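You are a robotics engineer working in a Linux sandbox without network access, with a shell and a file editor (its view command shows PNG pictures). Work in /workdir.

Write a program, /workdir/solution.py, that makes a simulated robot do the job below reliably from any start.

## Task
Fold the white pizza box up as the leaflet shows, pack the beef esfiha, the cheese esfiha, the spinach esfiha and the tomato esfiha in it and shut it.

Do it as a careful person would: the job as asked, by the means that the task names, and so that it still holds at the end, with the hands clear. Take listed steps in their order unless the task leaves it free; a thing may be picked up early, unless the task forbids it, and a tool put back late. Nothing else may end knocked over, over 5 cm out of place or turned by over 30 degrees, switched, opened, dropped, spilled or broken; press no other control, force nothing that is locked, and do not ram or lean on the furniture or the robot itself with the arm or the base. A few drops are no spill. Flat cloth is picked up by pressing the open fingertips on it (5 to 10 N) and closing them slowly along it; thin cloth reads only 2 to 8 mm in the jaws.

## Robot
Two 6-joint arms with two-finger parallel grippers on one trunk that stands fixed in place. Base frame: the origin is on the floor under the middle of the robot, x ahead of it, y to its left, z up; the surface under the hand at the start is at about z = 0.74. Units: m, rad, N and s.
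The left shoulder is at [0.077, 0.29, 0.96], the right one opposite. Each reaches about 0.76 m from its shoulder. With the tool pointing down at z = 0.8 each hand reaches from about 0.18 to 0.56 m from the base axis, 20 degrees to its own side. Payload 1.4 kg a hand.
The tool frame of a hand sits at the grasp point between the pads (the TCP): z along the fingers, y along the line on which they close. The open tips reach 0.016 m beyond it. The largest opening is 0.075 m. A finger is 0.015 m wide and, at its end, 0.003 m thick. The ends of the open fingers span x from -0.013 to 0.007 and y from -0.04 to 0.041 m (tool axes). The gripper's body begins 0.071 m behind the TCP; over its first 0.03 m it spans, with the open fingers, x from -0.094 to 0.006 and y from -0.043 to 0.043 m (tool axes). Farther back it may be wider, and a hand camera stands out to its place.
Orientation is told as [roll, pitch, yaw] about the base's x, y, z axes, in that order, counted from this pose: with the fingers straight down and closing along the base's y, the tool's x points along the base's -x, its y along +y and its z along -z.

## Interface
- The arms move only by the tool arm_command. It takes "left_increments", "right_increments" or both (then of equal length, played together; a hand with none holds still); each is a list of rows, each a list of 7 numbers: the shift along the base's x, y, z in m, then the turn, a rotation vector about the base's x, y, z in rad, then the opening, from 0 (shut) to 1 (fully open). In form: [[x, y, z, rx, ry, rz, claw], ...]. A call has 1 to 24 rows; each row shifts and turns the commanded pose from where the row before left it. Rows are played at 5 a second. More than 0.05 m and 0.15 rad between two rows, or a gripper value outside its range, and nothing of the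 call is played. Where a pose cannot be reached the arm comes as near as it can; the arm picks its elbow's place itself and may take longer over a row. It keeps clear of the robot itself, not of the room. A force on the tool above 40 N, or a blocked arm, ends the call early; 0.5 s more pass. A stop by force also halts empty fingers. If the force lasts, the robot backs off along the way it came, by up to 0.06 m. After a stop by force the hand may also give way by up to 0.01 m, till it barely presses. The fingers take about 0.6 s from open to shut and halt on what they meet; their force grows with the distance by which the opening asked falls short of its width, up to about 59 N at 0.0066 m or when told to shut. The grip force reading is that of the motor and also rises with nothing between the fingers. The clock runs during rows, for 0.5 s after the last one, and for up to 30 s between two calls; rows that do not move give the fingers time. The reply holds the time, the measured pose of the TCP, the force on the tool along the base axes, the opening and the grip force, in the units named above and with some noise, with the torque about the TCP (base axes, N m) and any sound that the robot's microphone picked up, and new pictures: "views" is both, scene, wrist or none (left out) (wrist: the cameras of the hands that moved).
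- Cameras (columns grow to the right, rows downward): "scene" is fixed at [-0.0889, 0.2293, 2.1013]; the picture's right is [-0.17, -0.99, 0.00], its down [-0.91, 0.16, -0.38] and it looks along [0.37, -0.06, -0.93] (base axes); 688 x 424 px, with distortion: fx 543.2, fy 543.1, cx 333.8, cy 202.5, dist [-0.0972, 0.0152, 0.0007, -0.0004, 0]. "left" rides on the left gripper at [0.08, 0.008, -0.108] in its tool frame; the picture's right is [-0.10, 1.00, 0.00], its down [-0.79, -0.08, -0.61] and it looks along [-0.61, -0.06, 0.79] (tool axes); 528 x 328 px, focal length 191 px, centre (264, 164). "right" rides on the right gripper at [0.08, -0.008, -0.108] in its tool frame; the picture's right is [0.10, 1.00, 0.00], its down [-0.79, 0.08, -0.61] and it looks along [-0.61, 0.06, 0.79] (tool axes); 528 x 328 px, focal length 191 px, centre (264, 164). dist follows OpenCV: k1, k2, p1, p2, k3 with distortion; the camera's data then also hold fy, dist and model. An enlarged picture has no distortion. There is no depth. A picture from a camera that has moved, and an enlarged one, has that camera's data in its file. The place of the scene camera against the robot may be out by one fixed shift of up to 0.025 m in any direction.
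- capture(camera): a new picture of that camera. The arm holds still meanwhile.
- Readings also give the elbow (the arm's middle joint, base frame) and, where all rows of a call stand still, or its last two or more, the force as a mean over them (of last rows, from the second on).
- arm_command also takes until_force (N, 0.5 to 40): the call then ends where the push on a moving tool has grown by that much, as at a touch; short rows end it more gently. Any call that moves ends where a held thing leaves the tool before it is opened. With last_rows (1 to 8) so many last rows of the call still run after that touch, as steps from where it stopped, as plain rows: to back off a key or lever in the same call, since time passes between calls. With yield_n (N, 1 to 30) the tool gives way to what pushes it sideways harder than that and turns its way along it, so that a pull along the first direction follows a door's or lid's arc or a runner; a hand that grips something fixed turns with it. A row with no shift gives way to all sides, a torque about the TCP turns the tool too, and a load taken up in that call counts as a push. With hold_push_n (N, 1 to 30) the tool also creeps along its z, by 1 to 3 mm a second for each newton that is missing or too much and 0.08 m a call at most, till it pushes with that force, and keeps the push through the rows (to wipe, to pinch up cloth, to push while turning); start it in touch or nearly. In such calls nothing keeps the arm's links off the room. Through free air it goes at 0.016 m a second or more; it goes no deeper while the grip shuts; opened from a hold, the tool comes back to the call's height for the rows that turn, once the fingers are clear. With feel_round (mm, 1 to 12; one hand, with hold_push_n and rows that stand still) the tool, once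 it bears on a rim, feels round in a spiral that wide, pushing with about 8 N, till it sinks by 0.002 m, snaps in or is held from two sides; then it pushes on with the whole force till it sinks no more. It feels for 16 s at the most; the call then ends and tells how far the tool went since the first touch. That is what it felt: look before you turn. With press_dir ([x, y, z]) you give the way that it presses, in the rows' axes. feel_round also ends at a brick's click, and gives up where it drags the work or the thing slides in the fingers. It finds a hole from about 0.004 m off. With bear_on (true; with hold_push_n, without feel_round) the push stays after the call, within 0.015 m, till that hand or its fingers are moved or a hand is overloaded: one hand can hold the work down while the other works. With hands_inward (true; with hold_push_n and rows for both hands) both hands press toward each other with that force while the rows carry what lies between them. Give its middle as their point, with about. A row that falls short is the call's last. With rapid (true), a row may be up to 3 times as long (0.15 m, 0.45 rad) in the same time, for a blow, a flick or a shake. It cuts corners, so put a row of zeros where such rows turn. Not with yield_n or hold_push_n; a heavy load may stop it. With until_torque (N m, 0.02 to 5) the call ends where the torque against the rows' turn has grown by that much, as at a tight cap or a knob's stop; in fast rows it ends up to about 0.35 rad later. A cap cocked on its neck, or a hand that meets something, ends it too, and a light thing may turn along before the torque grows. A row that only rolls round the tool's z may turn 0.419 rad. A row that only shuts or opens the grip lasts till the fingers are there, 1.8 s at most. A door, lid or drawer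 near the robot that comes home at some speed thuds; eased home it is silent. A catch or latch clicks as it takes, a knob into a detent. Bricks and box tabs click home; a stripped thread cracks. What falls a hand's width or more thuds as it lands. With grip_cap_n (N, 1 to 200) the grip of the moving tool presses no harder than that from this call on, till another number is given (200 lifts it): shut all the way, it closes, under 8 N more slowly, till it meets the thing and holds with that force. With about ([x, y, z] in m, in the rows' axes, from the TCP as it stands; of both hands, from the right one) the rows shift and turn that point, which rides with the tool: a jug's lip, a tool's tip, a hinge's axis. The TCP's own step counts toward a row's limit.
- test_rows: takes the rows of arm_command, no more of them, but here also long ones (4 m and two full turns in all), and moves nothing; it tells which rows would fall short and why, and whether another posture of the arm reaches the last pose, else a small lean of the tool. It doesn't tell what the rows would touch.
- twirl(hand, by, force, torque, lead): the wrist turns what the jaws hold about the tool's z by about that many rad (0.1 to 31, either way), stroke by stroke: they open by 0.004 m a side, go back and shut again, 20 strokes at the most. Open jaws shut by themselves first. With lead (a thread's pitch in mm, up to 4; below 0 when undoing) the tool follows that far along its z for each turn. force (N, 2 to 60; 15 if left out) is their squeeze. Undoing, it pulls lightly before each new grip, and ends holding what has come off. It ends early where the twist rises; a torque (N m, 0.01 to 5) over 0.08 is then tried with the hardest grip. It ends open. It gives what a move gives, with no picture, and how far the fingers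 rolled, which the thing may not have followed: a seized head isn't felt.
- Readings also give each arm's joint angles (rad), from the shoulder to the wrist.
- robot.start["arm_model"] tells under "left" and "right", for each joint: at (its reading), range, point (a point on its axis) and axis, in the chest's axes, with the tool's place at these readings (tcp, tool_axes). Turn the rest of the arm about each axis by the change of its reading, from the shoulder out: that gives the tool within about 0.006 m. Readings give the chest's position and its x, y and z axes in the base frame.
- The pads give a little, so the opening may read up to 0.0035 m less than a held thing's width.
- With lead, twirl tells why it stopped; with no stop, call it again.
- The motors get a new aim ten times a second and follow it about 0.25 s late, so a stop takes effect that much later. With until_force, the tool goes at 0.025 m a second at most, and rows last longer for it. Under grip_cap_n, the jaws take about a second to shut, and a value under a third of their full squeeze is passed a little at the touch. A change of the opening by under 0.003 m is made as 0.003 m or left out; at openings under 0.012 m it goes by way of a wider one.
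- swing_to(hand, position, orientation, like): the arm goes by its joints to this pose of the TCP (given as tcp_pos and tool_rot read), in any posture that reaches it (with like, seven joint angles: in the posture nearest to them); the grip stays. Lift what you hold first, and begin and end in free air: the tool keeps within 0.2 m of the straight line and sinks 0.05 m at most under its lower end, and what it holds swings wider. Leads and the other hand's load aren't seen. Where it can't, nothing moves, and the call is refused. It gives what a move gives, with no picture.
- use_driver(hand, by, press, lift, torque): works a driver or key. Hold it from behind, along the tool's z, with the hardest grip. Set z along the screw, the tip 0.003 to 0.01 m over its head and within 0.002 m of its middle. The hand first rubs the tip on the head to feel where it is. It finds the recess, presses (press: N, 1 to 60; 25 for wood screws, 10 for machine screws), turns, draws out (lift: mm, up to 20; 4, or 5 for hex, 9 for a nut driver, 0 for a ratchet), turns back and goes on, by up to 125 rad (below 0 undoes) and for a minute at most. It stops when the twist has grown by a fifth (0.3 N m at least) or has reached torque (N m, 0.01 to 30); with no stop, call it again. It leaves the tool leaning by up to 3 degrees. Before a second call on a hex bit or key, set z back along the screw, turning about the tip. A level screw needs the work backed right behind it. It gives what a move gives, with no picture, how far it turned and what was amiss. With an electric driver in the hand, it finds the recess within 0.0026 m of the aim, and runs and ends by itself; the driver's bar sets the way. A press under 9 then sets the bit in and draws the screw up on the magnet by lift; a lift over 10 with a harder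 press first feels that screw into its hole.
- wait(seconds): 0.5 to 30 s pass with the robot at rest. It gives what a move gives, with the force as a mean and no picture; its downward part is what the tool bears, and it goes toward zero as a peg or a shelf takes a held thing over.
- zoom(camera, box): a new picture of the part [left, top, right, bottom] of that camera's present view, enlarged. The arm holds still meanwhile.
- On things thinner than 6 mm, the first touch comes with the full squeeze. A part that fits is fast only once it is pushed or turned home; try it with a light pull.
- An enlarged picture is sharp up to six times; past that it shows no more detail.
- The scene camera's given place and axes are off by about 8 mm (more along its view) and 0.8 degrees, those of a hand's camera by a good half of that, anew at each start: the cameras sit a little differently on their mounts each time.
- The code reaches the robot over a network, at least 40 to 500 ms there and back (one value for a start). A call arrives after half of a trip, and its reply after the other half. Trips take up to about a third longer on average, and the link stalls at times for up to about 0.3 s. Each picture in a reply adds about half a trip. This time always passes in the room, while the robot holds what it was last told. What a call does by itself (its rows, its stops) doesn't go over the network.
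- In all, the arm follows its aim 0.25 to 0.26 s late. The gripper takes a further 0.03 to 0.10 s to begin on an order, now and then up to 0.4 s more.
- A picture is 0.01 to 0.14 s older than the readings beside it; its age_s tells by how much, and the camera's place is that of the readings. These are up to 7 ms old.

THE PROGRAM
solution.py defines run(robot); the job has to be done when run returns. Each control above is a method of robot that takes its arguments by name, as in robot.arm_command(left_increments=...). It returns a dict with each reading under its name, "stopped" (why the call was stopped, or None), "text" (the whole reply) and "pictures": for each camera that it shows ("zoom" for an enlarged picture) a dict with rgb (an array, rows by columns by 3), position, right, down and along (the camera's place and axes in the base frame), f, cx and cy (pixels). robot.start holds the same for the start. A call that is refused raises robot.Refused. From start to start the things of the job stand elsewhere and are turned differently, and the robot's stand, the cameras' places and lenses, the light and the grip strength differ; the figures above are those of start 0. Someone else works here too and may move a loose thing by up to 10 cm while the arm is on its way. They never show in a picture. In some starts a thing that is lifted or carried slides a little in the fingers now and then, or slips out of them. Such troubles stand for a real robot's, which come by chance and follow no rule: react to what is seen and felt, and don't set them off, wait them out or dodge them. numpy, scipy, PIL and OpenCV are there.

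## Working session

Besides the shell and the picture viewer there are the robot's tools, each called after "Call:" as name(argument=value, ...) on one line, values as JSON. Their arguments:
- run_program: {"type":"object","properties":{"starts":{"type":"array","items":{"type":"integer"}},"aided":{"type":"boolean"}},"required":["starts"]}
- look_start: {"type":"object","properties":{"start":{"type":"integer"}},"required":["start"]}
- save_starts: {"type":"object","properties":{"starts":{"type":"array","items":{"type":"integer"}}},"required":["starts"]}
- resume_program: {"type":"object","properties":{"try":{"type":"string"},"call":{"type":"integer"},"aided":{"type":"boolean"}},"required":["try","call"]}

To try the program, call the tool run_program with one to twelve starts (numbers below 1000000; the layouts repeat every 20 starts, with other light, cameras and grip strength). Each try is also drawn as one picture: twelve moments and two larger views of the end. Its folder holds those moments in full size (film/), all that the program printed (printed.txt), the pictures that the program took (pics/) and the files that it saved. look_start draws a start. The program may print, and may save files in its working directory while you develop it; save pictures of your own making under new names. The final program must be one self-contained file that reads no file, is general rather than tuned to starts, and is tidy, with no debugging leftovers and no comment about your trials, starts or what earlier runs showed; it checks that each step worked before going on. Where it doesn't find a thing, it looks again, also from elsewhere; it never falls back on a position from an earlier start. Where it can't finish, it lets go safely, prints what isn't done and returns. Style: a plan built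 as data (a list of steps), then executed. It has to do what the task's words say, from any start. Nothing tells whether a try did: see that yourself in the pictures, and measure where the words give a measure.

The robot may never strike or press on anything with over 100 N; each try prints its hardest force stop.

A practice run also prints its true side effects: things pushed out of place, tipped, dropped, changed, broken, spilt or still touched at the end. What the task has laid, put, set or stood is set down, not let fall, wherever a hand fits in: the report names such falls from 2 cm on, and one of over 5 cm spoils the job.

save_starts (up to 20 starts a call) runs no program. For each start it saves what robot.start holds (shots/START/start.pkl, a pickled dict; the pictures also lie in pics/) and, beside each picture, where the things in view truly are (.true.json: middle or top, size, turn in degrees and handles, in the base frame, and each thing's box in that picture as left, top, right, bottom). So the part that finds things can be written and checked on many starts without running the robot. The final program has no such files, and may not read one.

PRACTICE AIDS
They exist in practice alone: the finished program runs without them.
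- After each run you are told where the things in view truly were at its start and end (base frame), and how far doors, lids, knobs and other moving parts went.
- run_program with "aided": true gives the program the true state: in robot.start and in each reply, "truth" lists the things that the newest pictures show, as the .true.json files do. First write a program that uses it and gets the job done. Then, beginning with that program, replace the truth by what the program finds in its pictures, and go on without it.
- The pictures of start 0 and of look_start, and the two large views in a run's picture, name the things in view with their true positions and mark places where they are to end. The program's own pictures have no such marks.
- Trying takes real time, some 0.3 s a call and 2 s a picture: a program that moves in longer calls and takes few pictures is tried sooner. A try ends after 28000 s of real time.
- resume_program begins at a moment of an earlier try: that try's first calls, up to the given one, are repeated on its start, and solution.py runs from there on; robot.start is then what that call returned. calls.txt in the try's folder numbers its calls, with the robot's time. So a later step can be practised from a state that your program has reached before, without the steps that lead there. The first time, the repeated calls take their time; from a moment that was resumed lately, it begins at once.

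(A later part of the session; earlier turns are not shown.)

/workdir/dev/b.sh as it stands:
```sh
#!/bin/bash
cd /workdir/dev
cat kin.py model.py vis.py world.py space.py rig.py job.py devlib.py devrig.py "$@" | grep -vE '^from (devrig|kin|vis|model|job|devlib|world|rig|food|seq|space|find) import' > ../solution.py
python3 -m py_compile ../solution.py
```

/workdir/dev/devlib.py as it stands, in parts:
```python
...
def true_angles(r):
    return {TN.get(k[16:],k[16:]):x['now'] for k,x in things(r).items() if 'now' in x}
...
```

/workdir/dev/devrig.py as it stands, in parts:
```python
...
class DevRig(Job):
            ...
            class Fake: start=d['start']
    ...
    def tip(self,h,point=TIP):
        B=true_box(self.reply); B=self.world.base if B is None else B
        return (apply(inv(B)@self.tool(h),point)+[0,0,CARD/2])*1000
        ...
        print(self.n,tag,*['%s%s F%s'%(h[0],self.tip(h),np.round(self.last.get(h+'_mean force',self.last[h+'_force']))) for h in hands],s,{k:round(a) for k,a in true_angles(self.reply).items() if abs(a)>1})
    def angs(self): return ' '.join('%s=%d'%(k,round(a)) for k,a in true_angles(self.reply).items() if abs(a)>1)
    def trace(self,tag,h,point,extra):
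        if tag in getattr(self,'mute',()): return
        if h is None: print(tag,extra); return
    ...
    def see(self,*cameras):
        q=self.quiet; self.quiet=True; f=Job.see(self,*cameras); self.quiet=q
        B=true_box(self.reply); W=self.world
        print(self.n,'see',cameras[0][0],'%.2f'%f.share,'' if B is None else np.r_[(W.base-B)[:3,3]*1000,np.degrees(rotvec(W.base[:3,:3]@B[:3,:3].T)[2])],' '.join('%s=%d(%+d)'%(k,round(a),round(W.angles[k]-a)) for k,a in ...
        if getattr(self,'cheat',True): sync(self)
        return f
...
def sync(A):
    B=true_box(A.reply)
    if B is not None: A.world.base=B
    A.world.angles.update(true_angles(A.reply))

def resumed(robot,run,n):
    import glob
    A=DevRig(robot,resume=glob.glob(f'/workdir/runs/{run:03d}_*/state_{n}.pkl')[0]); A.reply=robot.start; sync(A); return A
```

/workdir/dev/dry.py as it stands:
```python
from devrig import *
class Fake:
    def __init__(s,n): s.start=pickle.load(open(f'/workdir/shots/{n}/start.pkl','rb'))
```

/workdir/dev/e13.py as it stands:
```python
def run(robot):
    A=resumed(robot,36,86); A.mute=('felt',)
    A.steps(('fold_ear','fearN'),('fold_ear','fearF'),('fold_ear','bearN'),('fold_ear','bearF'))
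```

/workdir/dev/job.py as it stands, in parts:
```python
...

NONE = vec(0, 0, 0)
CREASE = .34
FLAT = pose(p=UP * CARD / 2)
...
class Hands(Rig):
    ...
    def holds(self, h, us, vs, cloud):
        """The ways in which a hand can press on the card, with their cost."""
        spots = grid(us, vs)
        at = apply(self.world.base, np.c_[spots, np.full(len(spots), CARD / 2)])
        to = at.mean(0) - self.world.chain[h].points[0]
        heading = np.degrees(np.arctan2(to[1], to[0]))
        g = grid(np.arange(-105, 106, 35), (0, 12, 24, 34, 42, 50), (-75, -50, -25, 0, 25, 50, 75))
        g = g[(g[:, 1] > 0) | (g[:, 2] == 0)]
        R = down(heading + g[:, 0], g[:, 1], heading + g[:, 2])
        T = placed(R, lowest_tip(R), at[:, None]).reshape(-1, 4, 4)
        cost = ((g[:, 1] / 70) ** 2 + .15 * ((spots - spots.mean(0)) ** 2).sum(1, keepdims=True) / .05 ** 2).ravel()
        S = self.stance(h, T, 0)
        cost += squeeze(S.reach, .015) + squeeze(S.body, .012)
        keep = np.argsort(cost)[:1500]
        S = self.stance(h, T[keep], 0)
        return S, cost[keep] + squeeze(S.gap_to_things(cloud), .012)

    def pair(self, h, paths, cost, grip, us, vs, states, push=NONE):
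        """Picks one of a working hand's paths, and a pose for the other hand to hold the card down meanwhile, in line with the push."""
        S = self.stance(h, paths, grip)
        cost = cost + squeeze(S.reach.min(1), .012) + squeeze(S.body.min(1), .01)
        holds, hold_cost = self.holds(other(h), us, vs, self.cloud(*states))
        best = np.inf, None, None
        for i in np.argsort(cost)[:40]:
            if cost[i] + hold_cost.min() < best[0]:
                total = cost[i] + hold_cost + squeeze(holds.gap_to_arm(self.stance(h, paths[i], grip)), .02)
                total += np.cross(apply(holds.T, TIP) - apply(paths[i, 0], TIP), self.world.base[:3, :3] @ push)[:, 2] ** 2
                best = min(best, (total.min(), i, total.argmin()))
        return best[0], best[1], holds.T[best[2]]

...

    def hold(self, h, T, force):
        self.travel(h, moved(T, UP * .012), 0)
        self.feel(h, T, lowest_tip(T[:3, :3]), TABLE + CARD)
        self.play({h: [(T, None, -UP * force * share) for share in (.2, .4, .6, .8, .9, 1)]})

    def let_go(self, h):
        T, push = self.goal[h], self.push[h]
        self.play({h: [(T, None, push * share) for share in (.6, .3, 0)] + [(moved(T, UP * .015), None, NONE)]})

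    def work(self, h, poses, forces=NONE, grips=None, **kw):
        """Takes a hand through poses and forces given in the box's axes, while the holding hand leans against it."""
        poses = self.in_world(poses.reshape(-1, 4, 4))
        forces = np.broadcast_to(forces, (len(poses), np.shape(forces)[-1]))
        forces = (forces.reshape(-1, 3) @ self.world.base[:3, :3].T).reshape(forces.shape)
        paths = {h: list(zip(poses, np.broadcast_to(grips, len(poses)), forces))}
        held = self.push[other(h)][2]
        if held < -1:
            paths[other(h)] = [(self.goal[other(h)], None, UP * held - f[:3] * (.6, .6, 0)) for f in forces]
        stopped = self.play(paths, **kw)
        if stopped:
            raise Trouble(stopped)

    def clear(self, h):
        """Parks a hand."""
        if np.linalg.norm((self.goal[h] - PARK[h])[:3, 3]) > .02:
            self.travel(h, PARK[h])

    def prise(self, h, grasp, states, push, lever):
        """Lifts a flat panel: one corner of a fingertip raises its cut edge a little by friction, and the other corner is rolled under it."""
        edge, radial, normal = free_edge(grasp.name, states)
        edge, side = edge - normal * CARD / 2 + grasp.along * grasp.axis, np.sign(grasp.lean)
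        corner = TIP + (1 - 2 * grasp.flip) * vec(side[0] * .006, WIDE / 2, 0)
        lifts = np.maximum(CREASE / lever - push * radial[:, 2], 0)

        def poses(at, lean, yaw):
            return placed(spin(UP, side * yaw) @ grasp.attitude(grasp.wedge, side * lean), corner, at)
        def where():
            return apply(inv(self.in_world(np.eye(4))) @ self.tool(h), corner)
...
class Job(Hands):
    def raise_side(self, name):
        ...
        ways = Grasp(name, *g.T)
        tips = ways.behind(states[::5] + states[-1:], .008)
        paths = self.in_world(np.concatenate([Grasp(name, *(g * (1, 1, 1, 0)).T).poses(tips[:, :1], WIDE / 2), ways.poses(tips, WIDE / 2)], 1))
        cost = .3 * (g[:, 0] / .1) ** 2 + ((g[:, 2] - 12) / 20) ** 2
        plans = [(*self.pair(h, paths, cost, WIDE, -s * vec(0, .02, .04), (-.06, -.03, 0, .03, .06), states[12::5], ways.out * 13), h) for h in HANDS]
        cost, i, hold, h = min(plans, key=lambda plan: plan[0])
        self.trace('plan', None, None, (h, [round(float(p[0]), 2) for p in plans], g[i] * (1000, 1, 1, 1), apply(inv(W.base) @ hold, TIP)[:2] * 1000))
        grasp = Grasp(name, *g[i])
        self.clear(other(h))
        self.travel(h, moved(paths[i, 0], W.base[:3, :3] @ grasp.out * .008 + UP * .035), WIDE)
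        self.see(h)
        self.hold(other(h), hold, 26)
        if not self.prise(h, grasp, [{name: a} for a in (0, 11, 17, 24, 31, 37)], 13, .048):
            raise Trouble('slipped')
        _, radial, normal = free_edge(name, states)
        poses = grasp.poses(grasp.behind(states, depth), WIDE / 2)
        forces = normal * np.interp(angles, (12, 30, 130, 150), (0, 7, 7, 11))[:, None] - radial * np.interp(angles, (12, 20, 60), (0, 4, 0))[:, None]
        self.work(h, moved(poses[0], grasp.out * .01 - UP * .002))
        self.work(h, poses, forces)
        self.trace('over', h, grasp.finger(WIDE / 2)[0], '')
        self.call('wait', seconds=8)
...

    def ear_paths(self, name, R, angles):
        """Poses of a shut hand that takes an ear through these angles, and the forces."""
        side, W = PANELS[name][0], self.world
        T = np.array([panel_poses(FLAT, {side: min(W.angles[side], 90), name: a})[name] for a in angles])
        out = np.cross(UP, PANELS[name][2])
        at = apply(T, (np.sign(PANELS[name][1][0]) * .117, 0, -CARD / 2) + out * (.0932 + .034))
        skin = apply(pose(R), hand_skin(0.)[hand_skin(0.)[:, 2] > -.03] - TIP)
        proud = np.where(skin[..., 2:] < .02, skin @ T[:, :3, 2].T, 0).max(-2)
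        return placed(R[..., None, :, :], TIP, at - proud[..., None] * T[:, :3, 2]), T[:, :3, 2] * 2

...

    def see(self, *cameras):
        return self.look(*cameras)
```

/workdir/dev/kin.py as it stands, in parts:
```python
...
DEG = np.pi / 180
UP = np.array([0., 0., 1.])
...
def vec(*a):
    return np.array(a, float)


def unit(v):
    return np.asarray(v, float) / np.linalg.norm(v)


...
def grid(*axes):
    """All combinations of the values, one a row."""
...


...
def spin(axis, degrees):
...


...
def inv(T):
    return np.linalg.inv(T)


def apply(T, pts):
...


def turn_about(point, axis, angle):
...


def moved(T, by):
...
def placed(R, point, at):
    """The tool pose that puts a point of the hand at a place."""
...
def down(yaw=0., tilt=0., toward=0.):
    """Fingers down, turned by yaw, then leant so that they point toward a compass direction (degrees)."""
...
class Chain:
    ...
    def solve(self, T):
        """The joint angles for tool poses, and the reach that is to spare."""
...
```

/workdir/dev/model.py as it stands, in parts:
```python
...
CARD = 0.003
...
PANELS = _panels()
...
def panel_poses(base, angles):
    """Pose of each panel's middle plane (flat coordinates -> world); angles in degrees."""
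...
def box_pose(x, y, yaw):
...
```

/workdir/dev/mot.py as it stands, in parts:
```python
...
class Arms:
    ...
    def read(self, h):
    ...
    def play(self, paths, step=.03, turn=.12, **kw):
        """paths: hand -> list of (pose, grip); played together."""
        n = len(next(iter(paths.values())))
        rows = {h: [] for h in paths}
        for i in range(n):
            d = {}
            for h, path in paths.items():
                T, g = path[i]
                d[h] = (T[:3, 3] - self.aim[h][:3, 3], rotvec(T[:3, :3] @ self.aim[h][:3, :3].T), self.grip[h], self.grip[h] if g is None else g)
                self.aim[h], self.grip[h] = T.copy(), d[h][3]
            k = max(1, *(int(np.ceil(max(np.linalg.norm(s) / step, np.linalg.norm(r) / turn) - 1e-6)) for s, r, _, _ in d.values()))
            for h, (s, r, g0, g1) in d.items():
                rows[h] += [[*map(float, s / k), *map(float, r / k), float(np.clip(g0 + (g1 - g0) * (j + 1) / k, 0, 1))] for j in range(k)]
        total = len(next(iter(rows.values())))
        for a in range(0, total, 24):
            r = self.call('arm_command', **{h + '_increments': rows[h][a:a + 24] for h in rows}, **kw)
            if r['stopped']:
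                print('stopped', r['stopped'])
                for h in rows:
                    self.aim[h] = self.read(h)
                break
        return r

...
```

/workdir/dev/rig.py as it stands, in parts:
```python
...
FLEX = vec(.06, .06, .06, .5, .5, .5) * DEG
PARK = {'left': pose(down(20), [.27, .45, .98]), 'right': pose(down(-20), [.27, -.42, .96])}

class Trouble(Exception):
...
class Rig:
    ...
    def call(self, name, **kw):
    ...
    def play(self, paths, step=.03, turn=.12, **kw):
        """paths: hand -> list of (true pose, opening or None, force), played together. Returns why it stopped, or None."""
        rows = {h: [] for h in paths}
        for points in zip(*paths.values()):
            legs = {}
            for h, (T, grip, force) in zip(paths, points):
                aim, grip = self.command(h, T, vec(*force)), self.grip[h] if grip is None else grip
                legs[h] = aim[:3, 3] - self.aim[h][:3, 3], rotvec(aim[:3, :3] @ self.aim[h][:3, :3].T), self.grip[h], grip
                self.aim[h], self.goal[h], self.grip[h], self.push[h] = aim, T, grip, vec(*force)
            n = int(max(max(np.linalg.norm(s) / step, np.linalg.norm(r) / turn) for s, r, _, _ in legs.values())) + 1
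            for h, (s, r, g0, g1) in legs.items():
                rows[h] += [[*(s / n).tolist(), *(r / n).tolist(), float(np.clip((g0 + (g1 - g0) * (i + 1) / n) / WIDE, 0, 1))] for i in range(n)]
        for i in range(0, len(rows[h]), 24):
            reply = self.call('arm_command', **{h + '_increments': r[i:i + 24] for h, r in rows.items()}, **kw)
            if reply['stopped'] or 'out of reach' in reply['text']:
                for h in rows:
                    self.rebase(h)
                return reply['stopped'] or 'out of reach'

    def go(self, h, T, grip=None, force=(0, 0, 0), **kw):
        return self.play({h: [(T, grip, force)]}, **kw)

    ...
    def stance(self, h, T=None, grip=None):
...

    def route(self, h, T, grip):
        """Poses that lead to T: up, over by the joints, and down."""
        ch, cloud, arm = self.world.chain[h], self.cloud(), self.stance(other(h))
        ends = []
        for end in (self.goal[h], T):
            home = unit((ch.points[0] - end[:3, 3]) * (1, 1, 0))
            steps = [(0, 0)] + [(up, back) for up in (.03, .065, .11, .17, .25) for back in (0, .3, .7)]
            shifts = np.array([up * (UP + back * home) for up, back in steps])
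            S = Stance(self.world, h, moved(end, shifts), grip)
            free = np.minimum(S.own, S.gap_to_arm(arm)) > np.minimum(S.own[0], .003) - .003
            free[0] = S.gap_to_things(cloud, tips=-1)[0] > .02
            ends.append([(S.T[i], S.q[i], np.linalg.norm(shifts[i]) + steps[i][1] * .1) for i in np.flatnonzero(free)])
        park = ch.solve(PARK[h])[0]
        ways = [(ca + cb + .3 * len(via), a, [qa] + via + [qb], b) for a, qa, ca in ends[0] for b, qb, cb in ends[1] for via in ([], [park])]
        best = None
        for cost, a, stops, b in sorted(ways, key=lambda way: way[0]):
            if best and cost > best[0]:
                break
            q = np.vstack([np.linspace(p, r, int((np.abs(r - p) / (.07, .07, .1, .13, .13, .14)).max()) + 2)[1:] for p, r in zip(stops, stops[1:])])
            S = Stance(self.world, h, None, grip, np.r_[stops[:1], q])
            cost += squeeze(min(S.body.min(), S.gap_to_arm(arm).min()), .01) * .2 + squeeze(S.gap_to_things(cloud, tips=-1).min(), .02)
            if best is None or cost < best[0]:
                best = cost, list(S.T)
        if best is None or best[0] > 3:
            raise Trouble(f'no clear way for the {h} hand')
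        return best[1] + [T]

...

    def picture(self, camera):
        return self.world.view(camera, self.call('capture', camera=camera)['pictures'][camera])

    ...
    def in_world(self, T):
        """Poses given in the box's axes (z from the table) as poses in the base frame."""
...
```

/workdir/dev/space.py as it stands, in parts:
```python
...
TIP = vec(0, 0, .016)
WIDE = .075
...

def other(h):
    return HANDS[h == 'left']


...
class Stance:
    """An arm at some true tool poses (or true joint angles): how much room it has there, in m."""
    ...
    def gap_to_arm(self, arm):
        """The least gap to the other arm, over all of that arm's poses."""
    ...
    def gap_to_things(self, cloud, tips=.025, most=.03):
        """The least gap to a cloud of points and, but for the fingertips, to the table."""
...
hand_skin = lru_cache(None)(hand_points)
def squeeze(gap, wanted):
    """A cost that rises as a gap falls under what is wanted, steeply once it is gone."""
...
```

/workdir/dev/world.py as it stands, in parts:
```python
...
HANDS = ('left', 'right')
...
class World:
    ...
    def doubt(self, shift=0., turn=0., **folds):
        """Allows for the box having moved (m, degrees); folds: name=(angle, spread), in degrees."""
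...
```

Call:
resume_program(try="036_start17", call=86, aided=true)

```text
start 17: the program ran to its end; ended at 222 s after 28 calls; force stops 1, the hardest at 42 N; side effects: none; picture: runs/037_start17/film.png
truly, at the start (base frame, m): white pizza box middle [0.381, 0.153, 0.741], turned 14.0 degrees; beef esfiha middle [0.253, -0.211, 0.752], turned -97.0 degrees; white pizza box inside top [0.381, 0.155, 0.743], turned 14.0 degrees; cheese esfiha middle [0.327, -0.163, 0.752], turned -27.0 degrees; spinach esfiha middle [0.388, -0.227, 0.752], turned 43.0 degrees; tomato esfiha middle [0.462, -0.179, 0.752], turned 113.0 degrees; esfiha tray middle [0.358, -0.195, 0.744], turned -97.0 degrees; white pizza box left side middle [0.269, 0.125, 0.741], turned to 0.0 degrees (shut 90.0, open 0.0); white pizza box left front ear middle [0.299, 0.006, 0.741], turned to -0.0 degrees (shut 90.0, open 0.0); white pizza box front wall middle [0.41, 0.036, 0.741], turned to -0.0 degrees (shut 90.0, open 0.0); white pizza box wall top middle [0.417, 0.009, 0.741], turned to -0.0 degrees (shut 90.0, open 0.0); white pizza box inner wall middle [0.424, -0.017, 0.741], turned to 0.0 degrees (shut 90.0, open 0.0); white pizza box left back ear middle [0.24, 0.242, 0.741], turned to 0.0 degrees (shut 90.0, open 0.0); white pizza box back wall middle [0.352, 0.27, 0.741], turned to -0.0 degrees (shut 90.0, open 0.0); white pizza box right side middle [0.494, 0.181, 0.741], turned to 0.0 degrees (shut 90.0, open 0.0); white pizza box right front ear middle [0.523, 0.062, 0.741], turned to -0.0 degrees (shut 90.0, open 0.0)
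truly, at the end (base frame, m): white pizza box middle [0.361, 0.191, 0.742], turned 22.0 degrees; beef esfiha middle [0.253, -0.211, 0.752], turned -97.0 degrees; white pizza box inside top [0.36, 0.193, 0.743], turned 22.0 degrees; cheese esfiha middle [0.327, -0.163, 0.752], turned -27.0 degrees; spinach esfiha middle [0.388, -0.227, 0.752], turned 43.0 degrees; tomato esfiha middle [0.462, -0.179, 0.752], turned 113.0 degrees; white pizza box right front ear middle [0.491, 0.113, 0.766], turned to 3.0 degrees (shut 90.0, open 0.0); white pizza box left front ear middle [0.322, 0.043, 0.766], turned to 2.1 degrees (shut 90.0, open 0.0); white pizza box inner wall middle [0.427, 0.029, 0.742], turned to 0.8 degrees (shut 90.0, open 0.0); white pizza box wall top middle [0.417, 0.054, 0.742], turned to -0.2 degrees (shut 90.0, open 0.0); white pizza box front wall middle [0.407, 0.08, 0.742], turned to 0.0 degrees (shut 90.0, open 0.0); white pizza box left side middle [0.275, 0.156, 0.766], turned to 86.2 degrees (shut 90.0, open 0.0); white pizza box right side middle [0.446, 0.226, 0.766], turned to 88.9 degrees (shut 90.0, open 0.0); pizza box leaflet middle [0.651, -0.056, 0.873], turned -91.0 degrees; white pizza box left back ear middle [0.224, 0.265, 0.765], turned to -11.9 degrees (shut 90.0, open 0.0); white pizza box back wall middle [0.315, 0.303, 0.742], turned to 0.0 degrees (shut 90.0, open 0.0)
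truly, parts that move: white pizza box left side turns from 90 (shut) to 0 (open) degrees: 0 at the start, 0 to 145.8 on the way, 86.2 at the end; white pizza box left front ear turns from 90 (shut) to 0 (open) degrees: -0 at the start, -26.9 to 4 on the way, 2.1 at the end; white pizza box front wall turns from 90 (shut) to 0 (open) degrees: -0 at the start, -0 to 0.1 on the way, 0 at the end; white pizza box wall top turns from 90 (shut) to 0 (open) degrees: -0 at the start, -0.2 to 0.9 on the way, -0.2 at the end; white pizza box inner wall turns from 90 (shut) to 0 (open) degrees: 0 at the start, 0 to 1.4 on the way, 0.8 at the end; white pizza box left back ear turns from 90 (shut) to 0 (open) degrees: 0 at the start, -26.9 to 0.1 on the way, -11.9 at the end; white pizza box back wall turns from 90 (shut) to 0 (open) degrees: -0 at the start, -0 to 0.2 on the way, 0 at the end; white pizza box right side turns from 90 (shut) to 0 (open) degrees: 0 at the start, 0 to 89.3 on the way, 88.9 at the end
## fold_ear fearN
plan ('right', [1.29, 0.08], array([90., 12., 30.]), array([-0., 55.]))
90 see r 0.71 [-0.2  1.   0.  -0.1] fearN=-12(+1) sideN=86(+0) fearF=-22(+0) bearN=-12(+0) sideF=89(+0)
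98 over r [-90.1 -95.4  26.6] F [ 1. -5.  1.]  fearN=3 sideN=99 sideF=89 bearN=-12 bearF=-22 inner=1 fearF=-22 [-0.8  4.1]
103 see r 0.77 [-1.2 -0.3  0.  -0.1] fearN=2(+88) sideF=89(+0) sideN=86(+0) bearF=-22(+0) bearN=-12(+0) fearF=-22(+0)
== fold_ear @call 103
## fold_ear fearF
plan ('left', [0.32, 0.37], array([-90.,  12., 300.]), array([ 0.7, 60.4]))
107 see l 0.87 [-0.9  0.   0.   0.1] fearF=-22(+0) sideF=89(+0) sideN=86(+0)
HEARD 108 right : row 23 (row 23: the arm would meet the other arm; short by 0.02 m and 0.052 rad)
HEARD 109 right : row 1 (row 1: the arm would meet the other arm; short by 0.029 m and 0.017 rad)
STOP 110 stopped in row 12 (right hand): the force on the tool passed its limit at 42 N (the readin
111 over l [ 123.5 -104.7   28.9] F [-3.  2.  1.]  fearF=3 fearN=2 sideF=89 sideN=92 bearN=-12 [-54.3  15.8]
HEARD 114 right : row 7 (row 7: the arm would meet the other arm; short by 0.006 m and 0.017 rad)
```

```bash
cd /workdir/dev; python3 - <<'E'
s=open('rig.py').read()
a=s.index("    def route(self"); b=s.index("    def picture(self")
s=s[:a]+'''    def route(self, h, start, T, grip, arm):
        """Poses that lead from start to T (up, over by the joints, down) past the other arm, or None."""
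        ch, cloud = self.world.chain[h], self.cloud()
        ends = []
        for end in (start, T):
            home = unit((ch.points[0] - end[:3, 3]) * (1, 1, 0))
            steps = [(0, 0)] + [(up, back) for up in (.03, .065, .11, .17, .25) for back in (0, .3, .7)]
            shifts = np.array([up * (UP + back * home) for up, back in steps])
            S = Stance(self.world, h, moved(end, shifts), grip)
            room = np.minimum(S.own, S.gap_to_arm(arm))
            if end is T and room[0] < -.006:
                return None
            free = room > min(room[0], .003) - .003
            free[0] = S.gap_to_things(cloud, tips=-1)[0] > .02
            ends.append([(S.T[i], S.q[i], np.linalg.norm(shifts[i]) + steps[i][1] * .1, room[i]) for i in np.flatnonzero(free)])
        park = ch.solve(PARK[h])[0]
        ways = [(ca + cb + .3 * len(via), [qa] + via + [qb], min(ra, rb)) for _, qa, ca, ra in ends[0] for _, qb, cb, rb in ends[1] for via in ([], [park])]
        best = np.inf, None
        for cost, stops, room in sorted(ways, key=lambda way: way[0])[:120]:
            if cost > best[0]:
                break
            q = np.vstack([np.linspace(p, r, int((np.abs(r - p) / (.07, .07, .1, .13, .13, .14)).max()) + 2)[1:] for p, r in zip(stops, stops[1:])])
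            S = Stance(self.world, h, None, grip, np.r_[stops[:1], q])
            gap = min(S.body.min(), S.gap_to_arm(arm).min())
            if gap > min(room, .005) - .003:
                things = S.gap_to_things(cloud, tips=-1).min()
                cost += squeeze(max(gap, 0), .02) * .2 + squeeze(things, .02)
                if things > .003 and cost < best[0]:
                    best = cost, list(S.T) + [T]
        return best[1]

    def travel(self, **targets):
        """Takes hands to (pose, opening), one after the other, parking one or both in between where they would meet."""
        parks = [[]] + [[(h, (PARK[h], None)) for h in hands] for hands in (HANDS[:1], HANDS[1:], HANDS, HANDS[::-1])]
        for moves in [park + list(targets.items())[::order] for park in parks for order in (1, -1)[:len(targets)]]:
            at, grips, paths = dict(self.goal), dict(self.grip), []
            for h, (T, grip) in moves:
                grip = grips[h] if grip is None else grip
                path = self.route(h, at[h], T, max(grips[h], grip), self.stance(other(h), at[other(h)], grips[other(h)]))
                if path is None or self.push[h].any():
                    break
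                paths.append({h: [(p, grip if i else None, NONE) for i, p in enumerate(path)]})
                at[h], grips[h] = T, grip
            else:
                for path in paths:
                    self.play(path, step=.049, turn=.149)
                return
        raise Trouble('no clear way for the hands')

'''+s[b:]
s=s.replace("PARK = {","NONE = vec(0, 0, 0)\nPARK = {").replace("def other(h)","def other(h)")
s=s.replace('''played together. Returns why it stopped, or None."""''','''played together."""''')
s=s.replace("                return reply['stopped'] or 'out of reach'","                raise Trouble(reply['stopped'] or 'a pose is out of reach')")
s=s.replace("force=(0, 0, 0), **kw):\n        return self.play","force=NONE, **kw):\n        self.play")
open('rig.py','w').write(s)

s=open('job.py').read()
s=s.replace("NONE = vec(0, 0, 0)\n","")
s=s.replace('''        stopped = self.play(paths, **kw)
        if stopped:
            raise Trouble(stopped)
''','''        self.play(paths, **kw)
''')
a=s.index("    def clear(self"); b=s.index("    def prise(self")
s=s[:a]+s[b:]
s=s.replace('''    def hold(self, h, T, force):
        self.travel(h, moved(T, UP * .012), 0)
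''','''    def begin(self, h, T, grip, hold, force):
        """Brings a hand to where it starts its work, and has the other one press the card down."""
        self.travel(**{other(h): (moved(hold, UP * .015), 0), h: (T, grip)})
        self.hold(other(h), hold, force)
        self.see(h)

    def hold(self, h, T, force):
''')
s=s.replace('''        self.clear(other(h))
        self.travel(h, moved(paths[i, 0], W.base[:3, :3] @ grasp.out * .008 + UP * .035), WIDE)
        self.see(h)
        self.hold(other(h), hold, 26)
''','''        self.begin(h, moved(paths[i, 0], W.base[:3, :3] @ grasp.out * .008 + UP * .035), WIDE, hold, 26)
''')
s=s.replace("cost = ((g[:, 1] / 70) ** 2 + .15 * ((spots - spots.mean(0)) ** 2).sum(1, keepdims=True) / .05 ** 2).ravel()","cost = ((g[:, 1] / 70) ** 2 + .1 * (((spots - spots.mean(0)) / (np.ptp(spots, axis=0) / 2)) ** 2).sum(1, keepdims=True)).ravel()")
a=s.index("    def ear_paths"); b=s.index("    def see(self")
s=s[:a]+'''    def ear_paths(self, name, ways, angles):
        """Poses of a shut hand whose tip takes an ear through these angles, the way it pushes, and how far the finger stands out beyond its tip."""
        side, hinge, axis, _ = PANELS[name]
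        T = np.array([panel_poses(FLAT, {side: min(self.world.angles[side], 90), name: a})[name] for a in angles])
        at, normal = apply(T, (np.sign(hinge[0]) * .101, hinge[1], -CARD / 2) + np.cross(UP, axis) * .041), T[:, :3, 2]
        R = spin(UP, ways[:, 3:] * np.sign(hinge[0] * hinge[1]) * angles) @ down(*ways[:, :3].T)[:, None]
        skin = hand_skin(0.)[hand_skin(0.)[:, 2] > -.04] - TIP
        out, high = (skin @ np.swapaxes(R, -1, -2) * normal[:, None]).sum(-1), (skin @ np.swapaxes(R, -1, -2))[..., 2]
        proud = np.where(high < .037, out, 0).max(-1)
        return placed(R, TIP, at - proud[..., None] * normal), normal, proud - out[..., skin[:, 2] > -.002].max(-1)

    def fold_ear(self, name):
        W, end = self.world, np.sign(PANELS[name][1][1])
        g = grid(np.arange(0, 360, 30), (0, 10, 20, 30), np.arange(0, 360, 45), (0, .5, 1))
        g = g[(g[:, 1] > 0) | (g[:, 2] == 0)]
        first = min(W.angles[name], 0) - 25
        paths, _, proud = self.ear_paths(name, g, vec(first, 0, 35, 80, 120, 160))
        paths, cost = self.in_world(paths), (g[:, 1] / 60) ** 2 + ((proud / (1, .002, .003, .012, .015, .015)) ** 2).sum(1) / 2 + g[:, 3] * .1
        keep = np.argsort(cost)[:250]
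        g, paths, cost = g[keep], paths[keep], cost[keep]
        cost += squeeze(self.stance('left', paths, 0).gap_to_things(self.cloud(leave=[name]), .045).min(1), .006)
        plans = [(*self.pair(h, paths, cost, 0, (-.04, 0, .04), -end * vec(0, .055, .12, .17), [{name: 130}]), h) for h in HANDS]
        cost, i, hold, h = min(plans, key=lambda plan: plan[0])
        self.trace('plan', None, None, (h, [round(float(p[0]), 2) for p in plans], g[i], apply(inv(W.base) @ hold, TIP)[:2] * 1000))
        self.begin(h, moved(paths[i, 0], UP * .05), 0, hold, 16)
        poses, normal, _ = self.ear_paths(name, g[i:i + 1], np.linspace(first, 160, 16))
        poses, forces = poses[0], normal * np.minimum(np.arange(16) / 2, 2)[:, None]
        for a, b in ((0, 3), (3, 5), (5, 7), (7, 10), (10, 13), (13, 16)):
            self.work(h, poses[a:b], forces[a:b], step=.015)
            self.trace('ear', h, TIP, apply(poses[b - 1], TIP) * 1000)
        self.call('wait', seconds=5)
        self.work(h, np.r_[poses[:6:-1], [moved(poses[7], UP * .05)]])
        self.let_go(other(h))
        W.doubt(.002, .5, **{name: (80, 12), PANELS[name][0]: (None, 4)})
        self.see(h)

'''+s[b:]
s=s.replace("        best = np.inf, None, None\n        for i in np.argsort(cost)[:40]:","        best = np.inf, 0, 0\n        for i in np.argsort(cost)[:40]:")
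open('job.py','w').write(s)
s=open('devrig.py').read()
s=s.replace('''    def angs(self): return ' '.join('%s=%d'%(k,round(a)) for k,a in true_angles(self.reply).items() if abs(a)>1)''','''    def angs(self):
        old=getattr(self,'_angs',{}); new=true_angles(self.reply); ch={k:a for k,a in new.items() if abs(a-old.get(k,0))>1}
        self._angs={**old,**ch}; return ' '.join('%s=%d'%(k,round(a)) for k,a in ch.items())''')
s=s.replace("A.reply=robot.start; sync(A); return A","A.reply=robot.start; sync(A); A.angs(); return A")
s=s.replace("for k,a in true_angles(self.reply).items() if abs(a)>2 or abs(W.angles[k]-a)>3))","for k,a in true_angles(self.reply).items() if abs(a-getattr(self,'_angs',{}).get(k,0))>1 or abs(W.angles[k]-a)>2)); self.angs()")
open('devrig.py','w').write(s)
E
cat > t23.py <<'E'
from dry import *
class Stop(Exception): pass
class D(DevRig):
    def trace(s,tag,h,p,extra):
        print(extra,end=' | '); raise Stop
A=D(Fake(17),resume='/workdir/runs/036_start17/state_86.pkl')
for x,y,yaw in [(.381,.153,14),(.45,.2,0),(.35,.2,0)]:
    A.world.base=box_pose(x,y,yaw*DEG); print((x,y,yaw))
    for name in('fearN','fearF','bearN','bearF'):
        t=time.time()
        try: A.fold_ear(name)
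        except Stop: print(name,'%.1fs'%(time.time()-t))
E
python3 t23.py 2>&1 | sed 's/array//g' | cut -c1-200
```

```text
(0.381, 0.153, 14)
('left', [10.6, 11.19], ([270.,  10., 315.,   1.]), ([ -3. , 175.1])) | fearN 2.2s
('left', [28.93, 100.88], ([ 60. ,  10. , 180. ,   0.5]), ([-45.3,  57.6])) | fearF 1.7s
('left', [33.67, 50.43], ([300. ,  30. , 315. ,   0.5]), ([   0.1, -119.9])) | bearN 1.4s
('left', [1.27, 389.63], ([270.,  20., 180.,   1.]), ([   0.1, -120. ])) | bearF 1.7s
(0.45, 0.2, 0)
('right', [21.78, 2.02], ([90. , 30. , 45. ,  0.5]), ([-0., 55.])) | fearN 6.0s
('left', [70.29, 169.67], ([90. ,  0. ,  0. ,  0.5]), ([-44.2, 124.2])) | fearF 2.5s
('left', [1.06, 159.45], ([90. , 30. ,  0. ,  0.5]), ([  -1.5, -119. ])) | bearN 1.9s
('left', [22.96, 700.88], ([270. ,  10. , 225. ,   0.5]), ([  -1.5, -119. ])) | bearF 2.0s
(0.35, 0.2, 0)
('right', [44.9, 34.13], ([60. , 30. , 45. ,  0.5]), ([-0., 55.])) | fearN 3.1s
('left', [15.35, 31.13], ([270.,  20., 225.,   0.]), ([ -4.7, 123.7])) | fearF 3.0s
('left', [27.88, 186.89], ([90., 10., 45.,  1.]), ([   0. , -119.9])) | bearN 2.5s
('left', [3.94, 463.89], ([300.,  20., 180.,   1.]), ([   0. , -119.9])) | bearF 2.4s
```

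```bash
cd /workdir/dev; cat > t24.py <<'E'
from dry import *
A=DevRig(Fake(17),resume='/workdir/runs/036_start17/state_86.pkl'); W=A.world
W.base=box_pose(.38,.17,0)
g = grid(np.arange(0, 360, 30), (0, 10, 20, 30), np.arange(0, 360, 45), (0, .5, 1)); g = g[(g[:, 1] > 0) | (g[:, 2] == 0)]
for name in('fearN','fearF','bearN','bearF'):
    paths,_,proud=A.ear_paths(name,g,vec(-37,0,35,80,120,160)); paths=A.in_world(paths)
    c1=((proud / (1, .002, .003, .012, .015, .015)) ** 2).sum(1) / 2
    for h in HANDS:
        S=A.stance(h,paths,0); c2=squeeze(S.reach.min(1),.012)+squeeze(S.body.min(1),.01)
        for i in np.argsort(c1+c2)[:2]:
            gap=A.stance(h,paths[i],0).gap_to_things(A.cloud(leave=[name]),.045)
            print(name,h,g[i],'%.1f %.1f'%(c1[i],c2[i]),proud[i]*1000,'reach',S.reach[i].min().round(3),'gap',gap*1000)
E
python3 t24.py | cut -c1-200
```

```text
fearN left [270.  10.   0.   1.] 3.9 6.2 [4.3 4.7 4.4 3.  1.8 1.2] reach 0.037 gap [30.  30.  30.  30.  30.   8.7]
fearN left [270.   10.    0.    0.5] 7.5 5.8 [13.8  4.7  8.1 10.8 11.8 11.9] reach 0.083 gap [30.  30.  30.  30.  24.9 10.8]
fearN right [90.  30.  45.   0.5] 1.2 21.6 [9.3 2.  2.2 5.8 8.2 9.9] reach 0.012 gap [25.8 17.3 15.7 12.1 10.8  4.9]
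fearN right [90. 30. 45.  0.] 5.2 22.8 [16.3  2.   6.1 12.2 18.6 24.8] reach 0.085 gap [30.  17.3 11.6 11.5 10.2  0.7]
fearF left [ 60.   10.  180.    0.5] 14.1 1.0 [10.5  8.5  5.8  8.3 20.8 30.8] reach 0.0 gap [22.5 13.6  5.3  0.4  0.1  1.8]
fearF left [ 60.  10. 225.   1.] 18.8 0.9 [ 9.9 10.  10.   9.7  9.4  9.2] reach 0.001 gap [2.1 9.3 9.5 9.7 9.8 8. ]
fearF right [90. 30. 90.  0.] 30.5 0.3 [29.2 13.8 10.4  9.3 10.2  8.5] reach 0.005 gap [30.  24.5 24.8 30.  25.1  3.8]
fearF right [60. 30. 90.  0.] 39.3 9.1 [26.8 17.4  2.   7.4 10.7 16.5] reach -0.007 gap [30.  30.  20.8 14.8 15.2  7.1]
bearN left [90.  10.   0.   0.5] 7.5 3.7 [13.8  4.7  8.1 10.8 11.8 11.9] reach 0.013 gap [30.  30.  30.  30.  24.9 10.8]
bearN left [90. 10.  0.  0.] 12.2 3.0 [24.2  4.7 11.3 13.6 18.1 20.1] reach 0.015 gap [30.  30.  30.  18.1 15.6  7.5]
bearN right [60. 30. 45.  0.] 26.5 69.8 [10.6  8.8 12.8 27.6 32.2 35.9] reach -0.037 gap [30.  12.2 -1.  -0.6  7.6  9. ]
bearN right [180.  30.  45.   0.] 49.2 56.2 [ 4.9  9.5 16.  33.2 60.6 73.2] reach 0.001 gap [22.2 14.2 -0.5  0.9 -1.4 -1.4]
bearF left [270.  20. 180.   1.] 0.0 0.7 [0. 0. 0. 0. 0. 0.] reach 0.002 gap [1.7 4.4 4.4 4.6 5.  3.9]
bearF left [270.   20.  225.    0.5] 3.6 0.0 [ 7.5  1.6  5.4 10.6 14.6 19.6] reach 0.016 gap [20.2  9.9  9.4  7.5  8.2  3.9]
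bearF right [120.  30.  90.   0.] 102.3 233.8 [15.5 17.3 31.9 39.4 31.3 22.9] reach -0.117 gap [-0.7  3.8  3.1 10.5 10.8  8.6]
bearF right [300.  30.  90.   0.] 165.7 179.7 [ 8.2 21.1 36.3 69.6 74.4 58.5] reach -0.097 gap [-2.2 -1.1 -0.5 -1.8  4.9  0. ]
```

```bash
cd /workdir/dev; python3 - <<'E'
s=open('job.py').read()
a=s.index("    def ear_paths"); b=s.index("    def see(self")
s=s[:a]+'''    def fold_ear(self, name):
        """Pinches an ear from above and twists it far enough in to stay."""
        W, (side, hinge, axis, _) = self.world, PANELS[name]
        s, end = np.sign(hinge[:2])

        def poses(ways, angles):
            flip, lean, first, last = ways.T
            grasp = spin(UP, lean) @ np.c_[(0, s, 0), -UP, (-s, 0, 0)] @ spin(UP, 180 * flip)
            grasp = placed(grasp, TIP, vec(s * .118, hinge[1] + end * .035, 0))
            ear = turn_about(hinge, axis, np.radians(first[:, None] + np.outer(last - first, angles)))
            return panel_poses(FLAT, {side: 85})[side] @ ear @ grasp[:, None]
        g = grid((0, 1), (-24, -12, 0, 12, 24), (-10, 5, 20), (135, 146))
        paths = self.in_world(poses(g, np.linspace(0, 1, 7)))
        cost = (g[:, 1] / 40) ** 2 + ((g[:, 2] + 10) / 40) ** 2 + (g[:, 3] < 140) * .5
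        cost += squeeze(self.stance('left', paths, .003).gap_to_things(self.cloud(leave=[name]), .045).min(1), .003)
        plans = [(*self.pair(h, paths, cost, .003, (-.06, 0, .06), (-.175, -.125, -.06, 0, .06), [{name: 130}]), h) for h in HANDS]
        cost, i, hold, h = min(plans, key=lambda plan: plan[0])
        self.trace('plan', None, None, (h, [round(float(p[0]), 2) for p in plans], g[i], apply(inv(W.base) @ hold, TIP)[:2] * 1000))
        path, swing = poses(g[i:i + 1], np.linspace(0, 1, 15))[0], .035 * np.sin(np.radians(g[i, 2] - W.angles[name]))
        over = moved(path[0], vec(s * swing / 2, 0, 0))
        self.begin(h, self.in_world(moved(over, UP * .05)), .03 + abs(swing), hold, 18)
        self.work(h, np.array([over, path[0]]), grips=(.03 + abs(swing), .012))
        self.work(h, path[0], grips=0)
        self.trace('pinched', h, TIP, self.last[h + '_opening'] * 1000)
        self.work(h, path[:5])
        self.trace('ear', h, TIP, '')
        self.work(h, path[5:])
        self.trace('ear', h, TIP, '')
        self.call('wait', seconds=4)
        self.work(h, path[:7:-1])
        self.work(h, path[8], grips=.025)
        self.work(h, moved(path[8], UP * .05))
        self.let_go(other(h))
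        W.doubt(.002, .5, **{name: (80, 12), side: (None, 4)})
        self.see(h)

'''+s[b:]
open('job.py','w').write(s)
E
python3 t23.py 2>&1 | sed 's/array//g' | cut -c1-200
```

```text
(0.381, 0.153, 14)
('left', [0.39, 0.7], ([  1., -12., -10., 146.]), ([   4.4, -172. ])) | fearN 2.7s
('left', [1.65, 67.72], ([  1., -12.,  20., 135.]), ([ -62.4, -169.9])) | fearF 1.6s
('left', [0.6, 69.29], ([  0., -24.,   5., 146.]), ([   0.1, -175. ])) | bearN 1.0s
('left', [0.67, 440.86], ([  0.,  12., -10., 135.]), ([ -4.2, -57.1])) | bearF 1.7s
(0.45, 0.2, 0)
('left', [0.41, 18.4], ([  1., -12., -10., 146.]), ([  63.9, -170.9])) | fearN 1.4s
('left', [18.59, 222.69], ([  1., -12.,  20., 135.]), ([ -64.3, -172.8])) | fearF 1.2s
('left', [0.06, 254.73], ([  0.,   0., -10., 146.]), ([   3.3, -126.3])) | bearN 1.2s
('left', [0.7, 753.33], ([  0.,  12., -10., 135.]), ([   3.3, -126.3])) | bearF 1.2s
(0.35, 0.2, 0)
('left', [0.69, 32.87], ([  1.,  12.,   5., 146.]), ([  62.4, -174.1])) | fearN 1.3s
('left', [2.14, 68.47], ([  1., -12.,   5., 135.]), ([   5.5, -177.1])) | fearF 1.7s
('left', [0.29, 193.37], ([  0., -12.,   5., 146.]), ([  -5.7, -123.6])) | bearN 1.7s
('left', [0.67, 493.07], ([  0.,  12., -10., 135.]), ([   0. , -124.9])) | bearF 1.8s
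```

```bash
cd /workdir/dev; ./b.sh e13.py
```

```text
(no output)
```

Call:
resume_program(try="036_start17", call=86, aided=true)

```text
start 17: the program crashed; ended at 158 s after 2 calls; force stops 0; side effects: none; picture: runs/038_start17/film.png
truly, at the start (base frame, m): white pizza box middle [0.381, 0.153, 0.741], turned 14.0 degrees; beef esfiha middle [0.253, -0.211, 0.752], turned -97.0 degrees; white pizza box inside top [0.381, 0.155, 0.743], turned 14.0 degrees; cheese esfiha middle [0.327, -0.163, 0.752], turned -27.0 degrees; spinach esfiha middle [0.388, -0.227, 0.752], turned 43.0 degrees; tomato esfiha middle [0.462, -0.179, 0.752], turned 113.0 degrees; esfiha tray middle [0.358, -0.195, 0.744], turned -97.0 degrees; white pizza box left side middle [0.269, 0.125, 0.741], turned to 0.0 degrees (shut 90.0, open 0.0); white pizza box left front ear middle [0.299, 0.006, 0.741], turned to -0.0 degrees (shut 90.0, open 0.0); white pizza box front wall middle [0.41, 0.036, 0.741], turned to -0.0 degrees (shut 90.0, open 0.0); white pizza box wall top middle [0.417, 0.009, 0.741], turned to -0.0 degrees (shut 90.0, open 0.0); white pizza box inner wall middle [0.424, -0.017, 0.741], turned to 0.0 degrees (shut 90.0, open 0.0); white pizza box left back ear middle [0.24, 0.242, 0.741], turned to 0.0 degrees (shut 90.0, open 0.0); white pizza box back wall middle [0.352, 0.27, 0.741], turned to -0.0 degrees (shut 90.0, open 0.0); white pizza box right side middle [0.494, 0.181, 0.741], turned to 0.0 degrees (shut 90.0, open 0.0); white pizza box right front ear middle [0.523, 0.062, 0.741], turned to -0.0 degrees (shut 90.0, open 0.0)
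truly, at the end (base frame, m): white pizza box middle [0.381, 0.153, 0.741], turned 15.0 degrees; beef esfiha middle [0.253, -0.211, 0.752], turned -97.0 degrees; white pizza box inside top [0.381, 0.155, 0.743], turned 15.0 degrees; cheese esfiha middle [0.327, -0.163, 0.752], turned -27.0 degrees; spinach esfiha middle [0.388, -0.227, 0.752], turned 43.0 degrees; tomato esfiha middle [0.462, -0.179, 0.752], turned 113.0 degrees; white pizza box inner wall middle [0.426, -0.016, 0.742], turned to -0.0 degrees (shut 90.0, open 0.0); white pizza box wall top middle [0.419, 0.01, 0.742], turned to -0.0 degrees (shut 90.0, open 0.0); white pizza box front wall middle [0.412, 0.036, 0.742], turned to 0.0 degrees (shut 90.0, open 0.0); white pizza box right front ear middle [0.511, 0.063, 0.765], turned to -22.2 degrees (shut 90.0, open 0.0); white pizza box left front ear middle [0.316, 0.01, 0.765], turned to -12.0 degrees (shut 90.0, open 0.0); white pizza box left side middle [0.291, 0.13, 0.766], turned to 86.2 degrees (shut 90.0, open 0.0); esfiha tray middle [0.358, -0.195, 0.744], turned -97.0 degrees; white pizza box right side middle [0.47, 0.176, 0.766], turned to 89.2 degrees (shut 90.0, open 0.0); pizza box leaflet middle [0.651, -0.056, 0.873], turned -91.0 degrees; white pizza box back wall middle [0.351, 0.27, 0.742], turned to 0.1 degrees (shut 90.0, open 0.0)
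truly, parts that move: white pizza box left side turns from 90 (shut) to 0 (open) degrees: 0 at the start, 0 to 86.2 on the way, 86.2 at the end; white pizza box left front ear turns from 90 (shut) to 0 (open) degrees: -0 at the start, -12 to -0 on the way, -12 at the end; white pizza box front wall turns from 90 (shut) to 0 (open) degrees: -0 at the start, -0 to -0 on the way, 0 at the end; white pizza box wall top turns from 90 (shut) to 0 (open) degrees: -0 at the start, -0 to -0 on the way, -0 at the end; white pizza box inner wall turns from 90 (shut) to 0 (open) degrees: 0 at the start, 0 to 0 on the way, -0 at the end; white pizza box left back ear turns from 90 (shut) to 0 (open) degrees: 0 at the start, -12 to 0 on the way, -12 at the end; white pizza box back wall turns from 90 (shut) to 0 (open) degrees: -0 at the start, -0 to 0.1 on the way, 0.1 at the end; white pizza box right side turns from 90 (shut) to 0 (open) degrees: 0 at the start, 0 to 89.2 on the way, 89.2 at the end
## fold_ear fearN
plan ('left', [0.44, 0.7], array([  1., -12., -10., 146.]), array([   4.5, -172.1]))
HEARD 88 left : row 12 (row 12: the arm would meet the other arm; short by 0.011 m and 0.07 rad)
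Traceback (most recent call last):
  File "solution.py", line 1166, in run
    A.steps(('fold_ear','fearN'),('fold_ear','fearF'),('fold_ear','bearN'),('fold_ear','bearF'))
    ~~~~~~~^^^^^^^^^^^^^^^^^^^^^^^^^^^^^^^^^^^^^^^^^^^^^^^^^^^^^^^^^^^^^^^^^^^^^^^^^^^^^^^^^^^^^
  File "solution.py", line 1141, in steps
    print('##',name,*args); getattr(self,name)(*args); self.mark(name)
                            ~~~~~~~~~~~~~~~~~~^^^^^^^
  File "solution.py", line 1030, in fold_ear
    self.begin(h, self.in_world(moved(over, UP * .05)), .03 + abs(swing), hold, 18)
    ~~~~~~~~~~^^^^^^^^^^^^^^^^^^^^^^^^^^^^^^^^^^^^^^^^^^^^^^^^^^^^^^^^^^^^^^^^^^^^^
  File "solution.py", line 919, in begin
    self.travel(**{other(h): (moved(hold, UP * .015), 0), h: (T, grip)})
    ~~~~~~~~~~~^^^^^^^^^^^^^^^^^^^^^^^^^^^^^^^^^^^^^^^^^^^^^^^^^^^^^^^^^
  File "solution.py", line 800, in travel
    self.play(path, step=.049, turn=.149)
    ~~~~~~~~~^^^^^^^^^^^^^^^^^^^^^^^^^^^^
  File "solution.py", line 734, in play
    raise Trouble(reply['stopped'] or 'a pose is out of reach')
<run_path>.Trouble: a pose is out of reach
```

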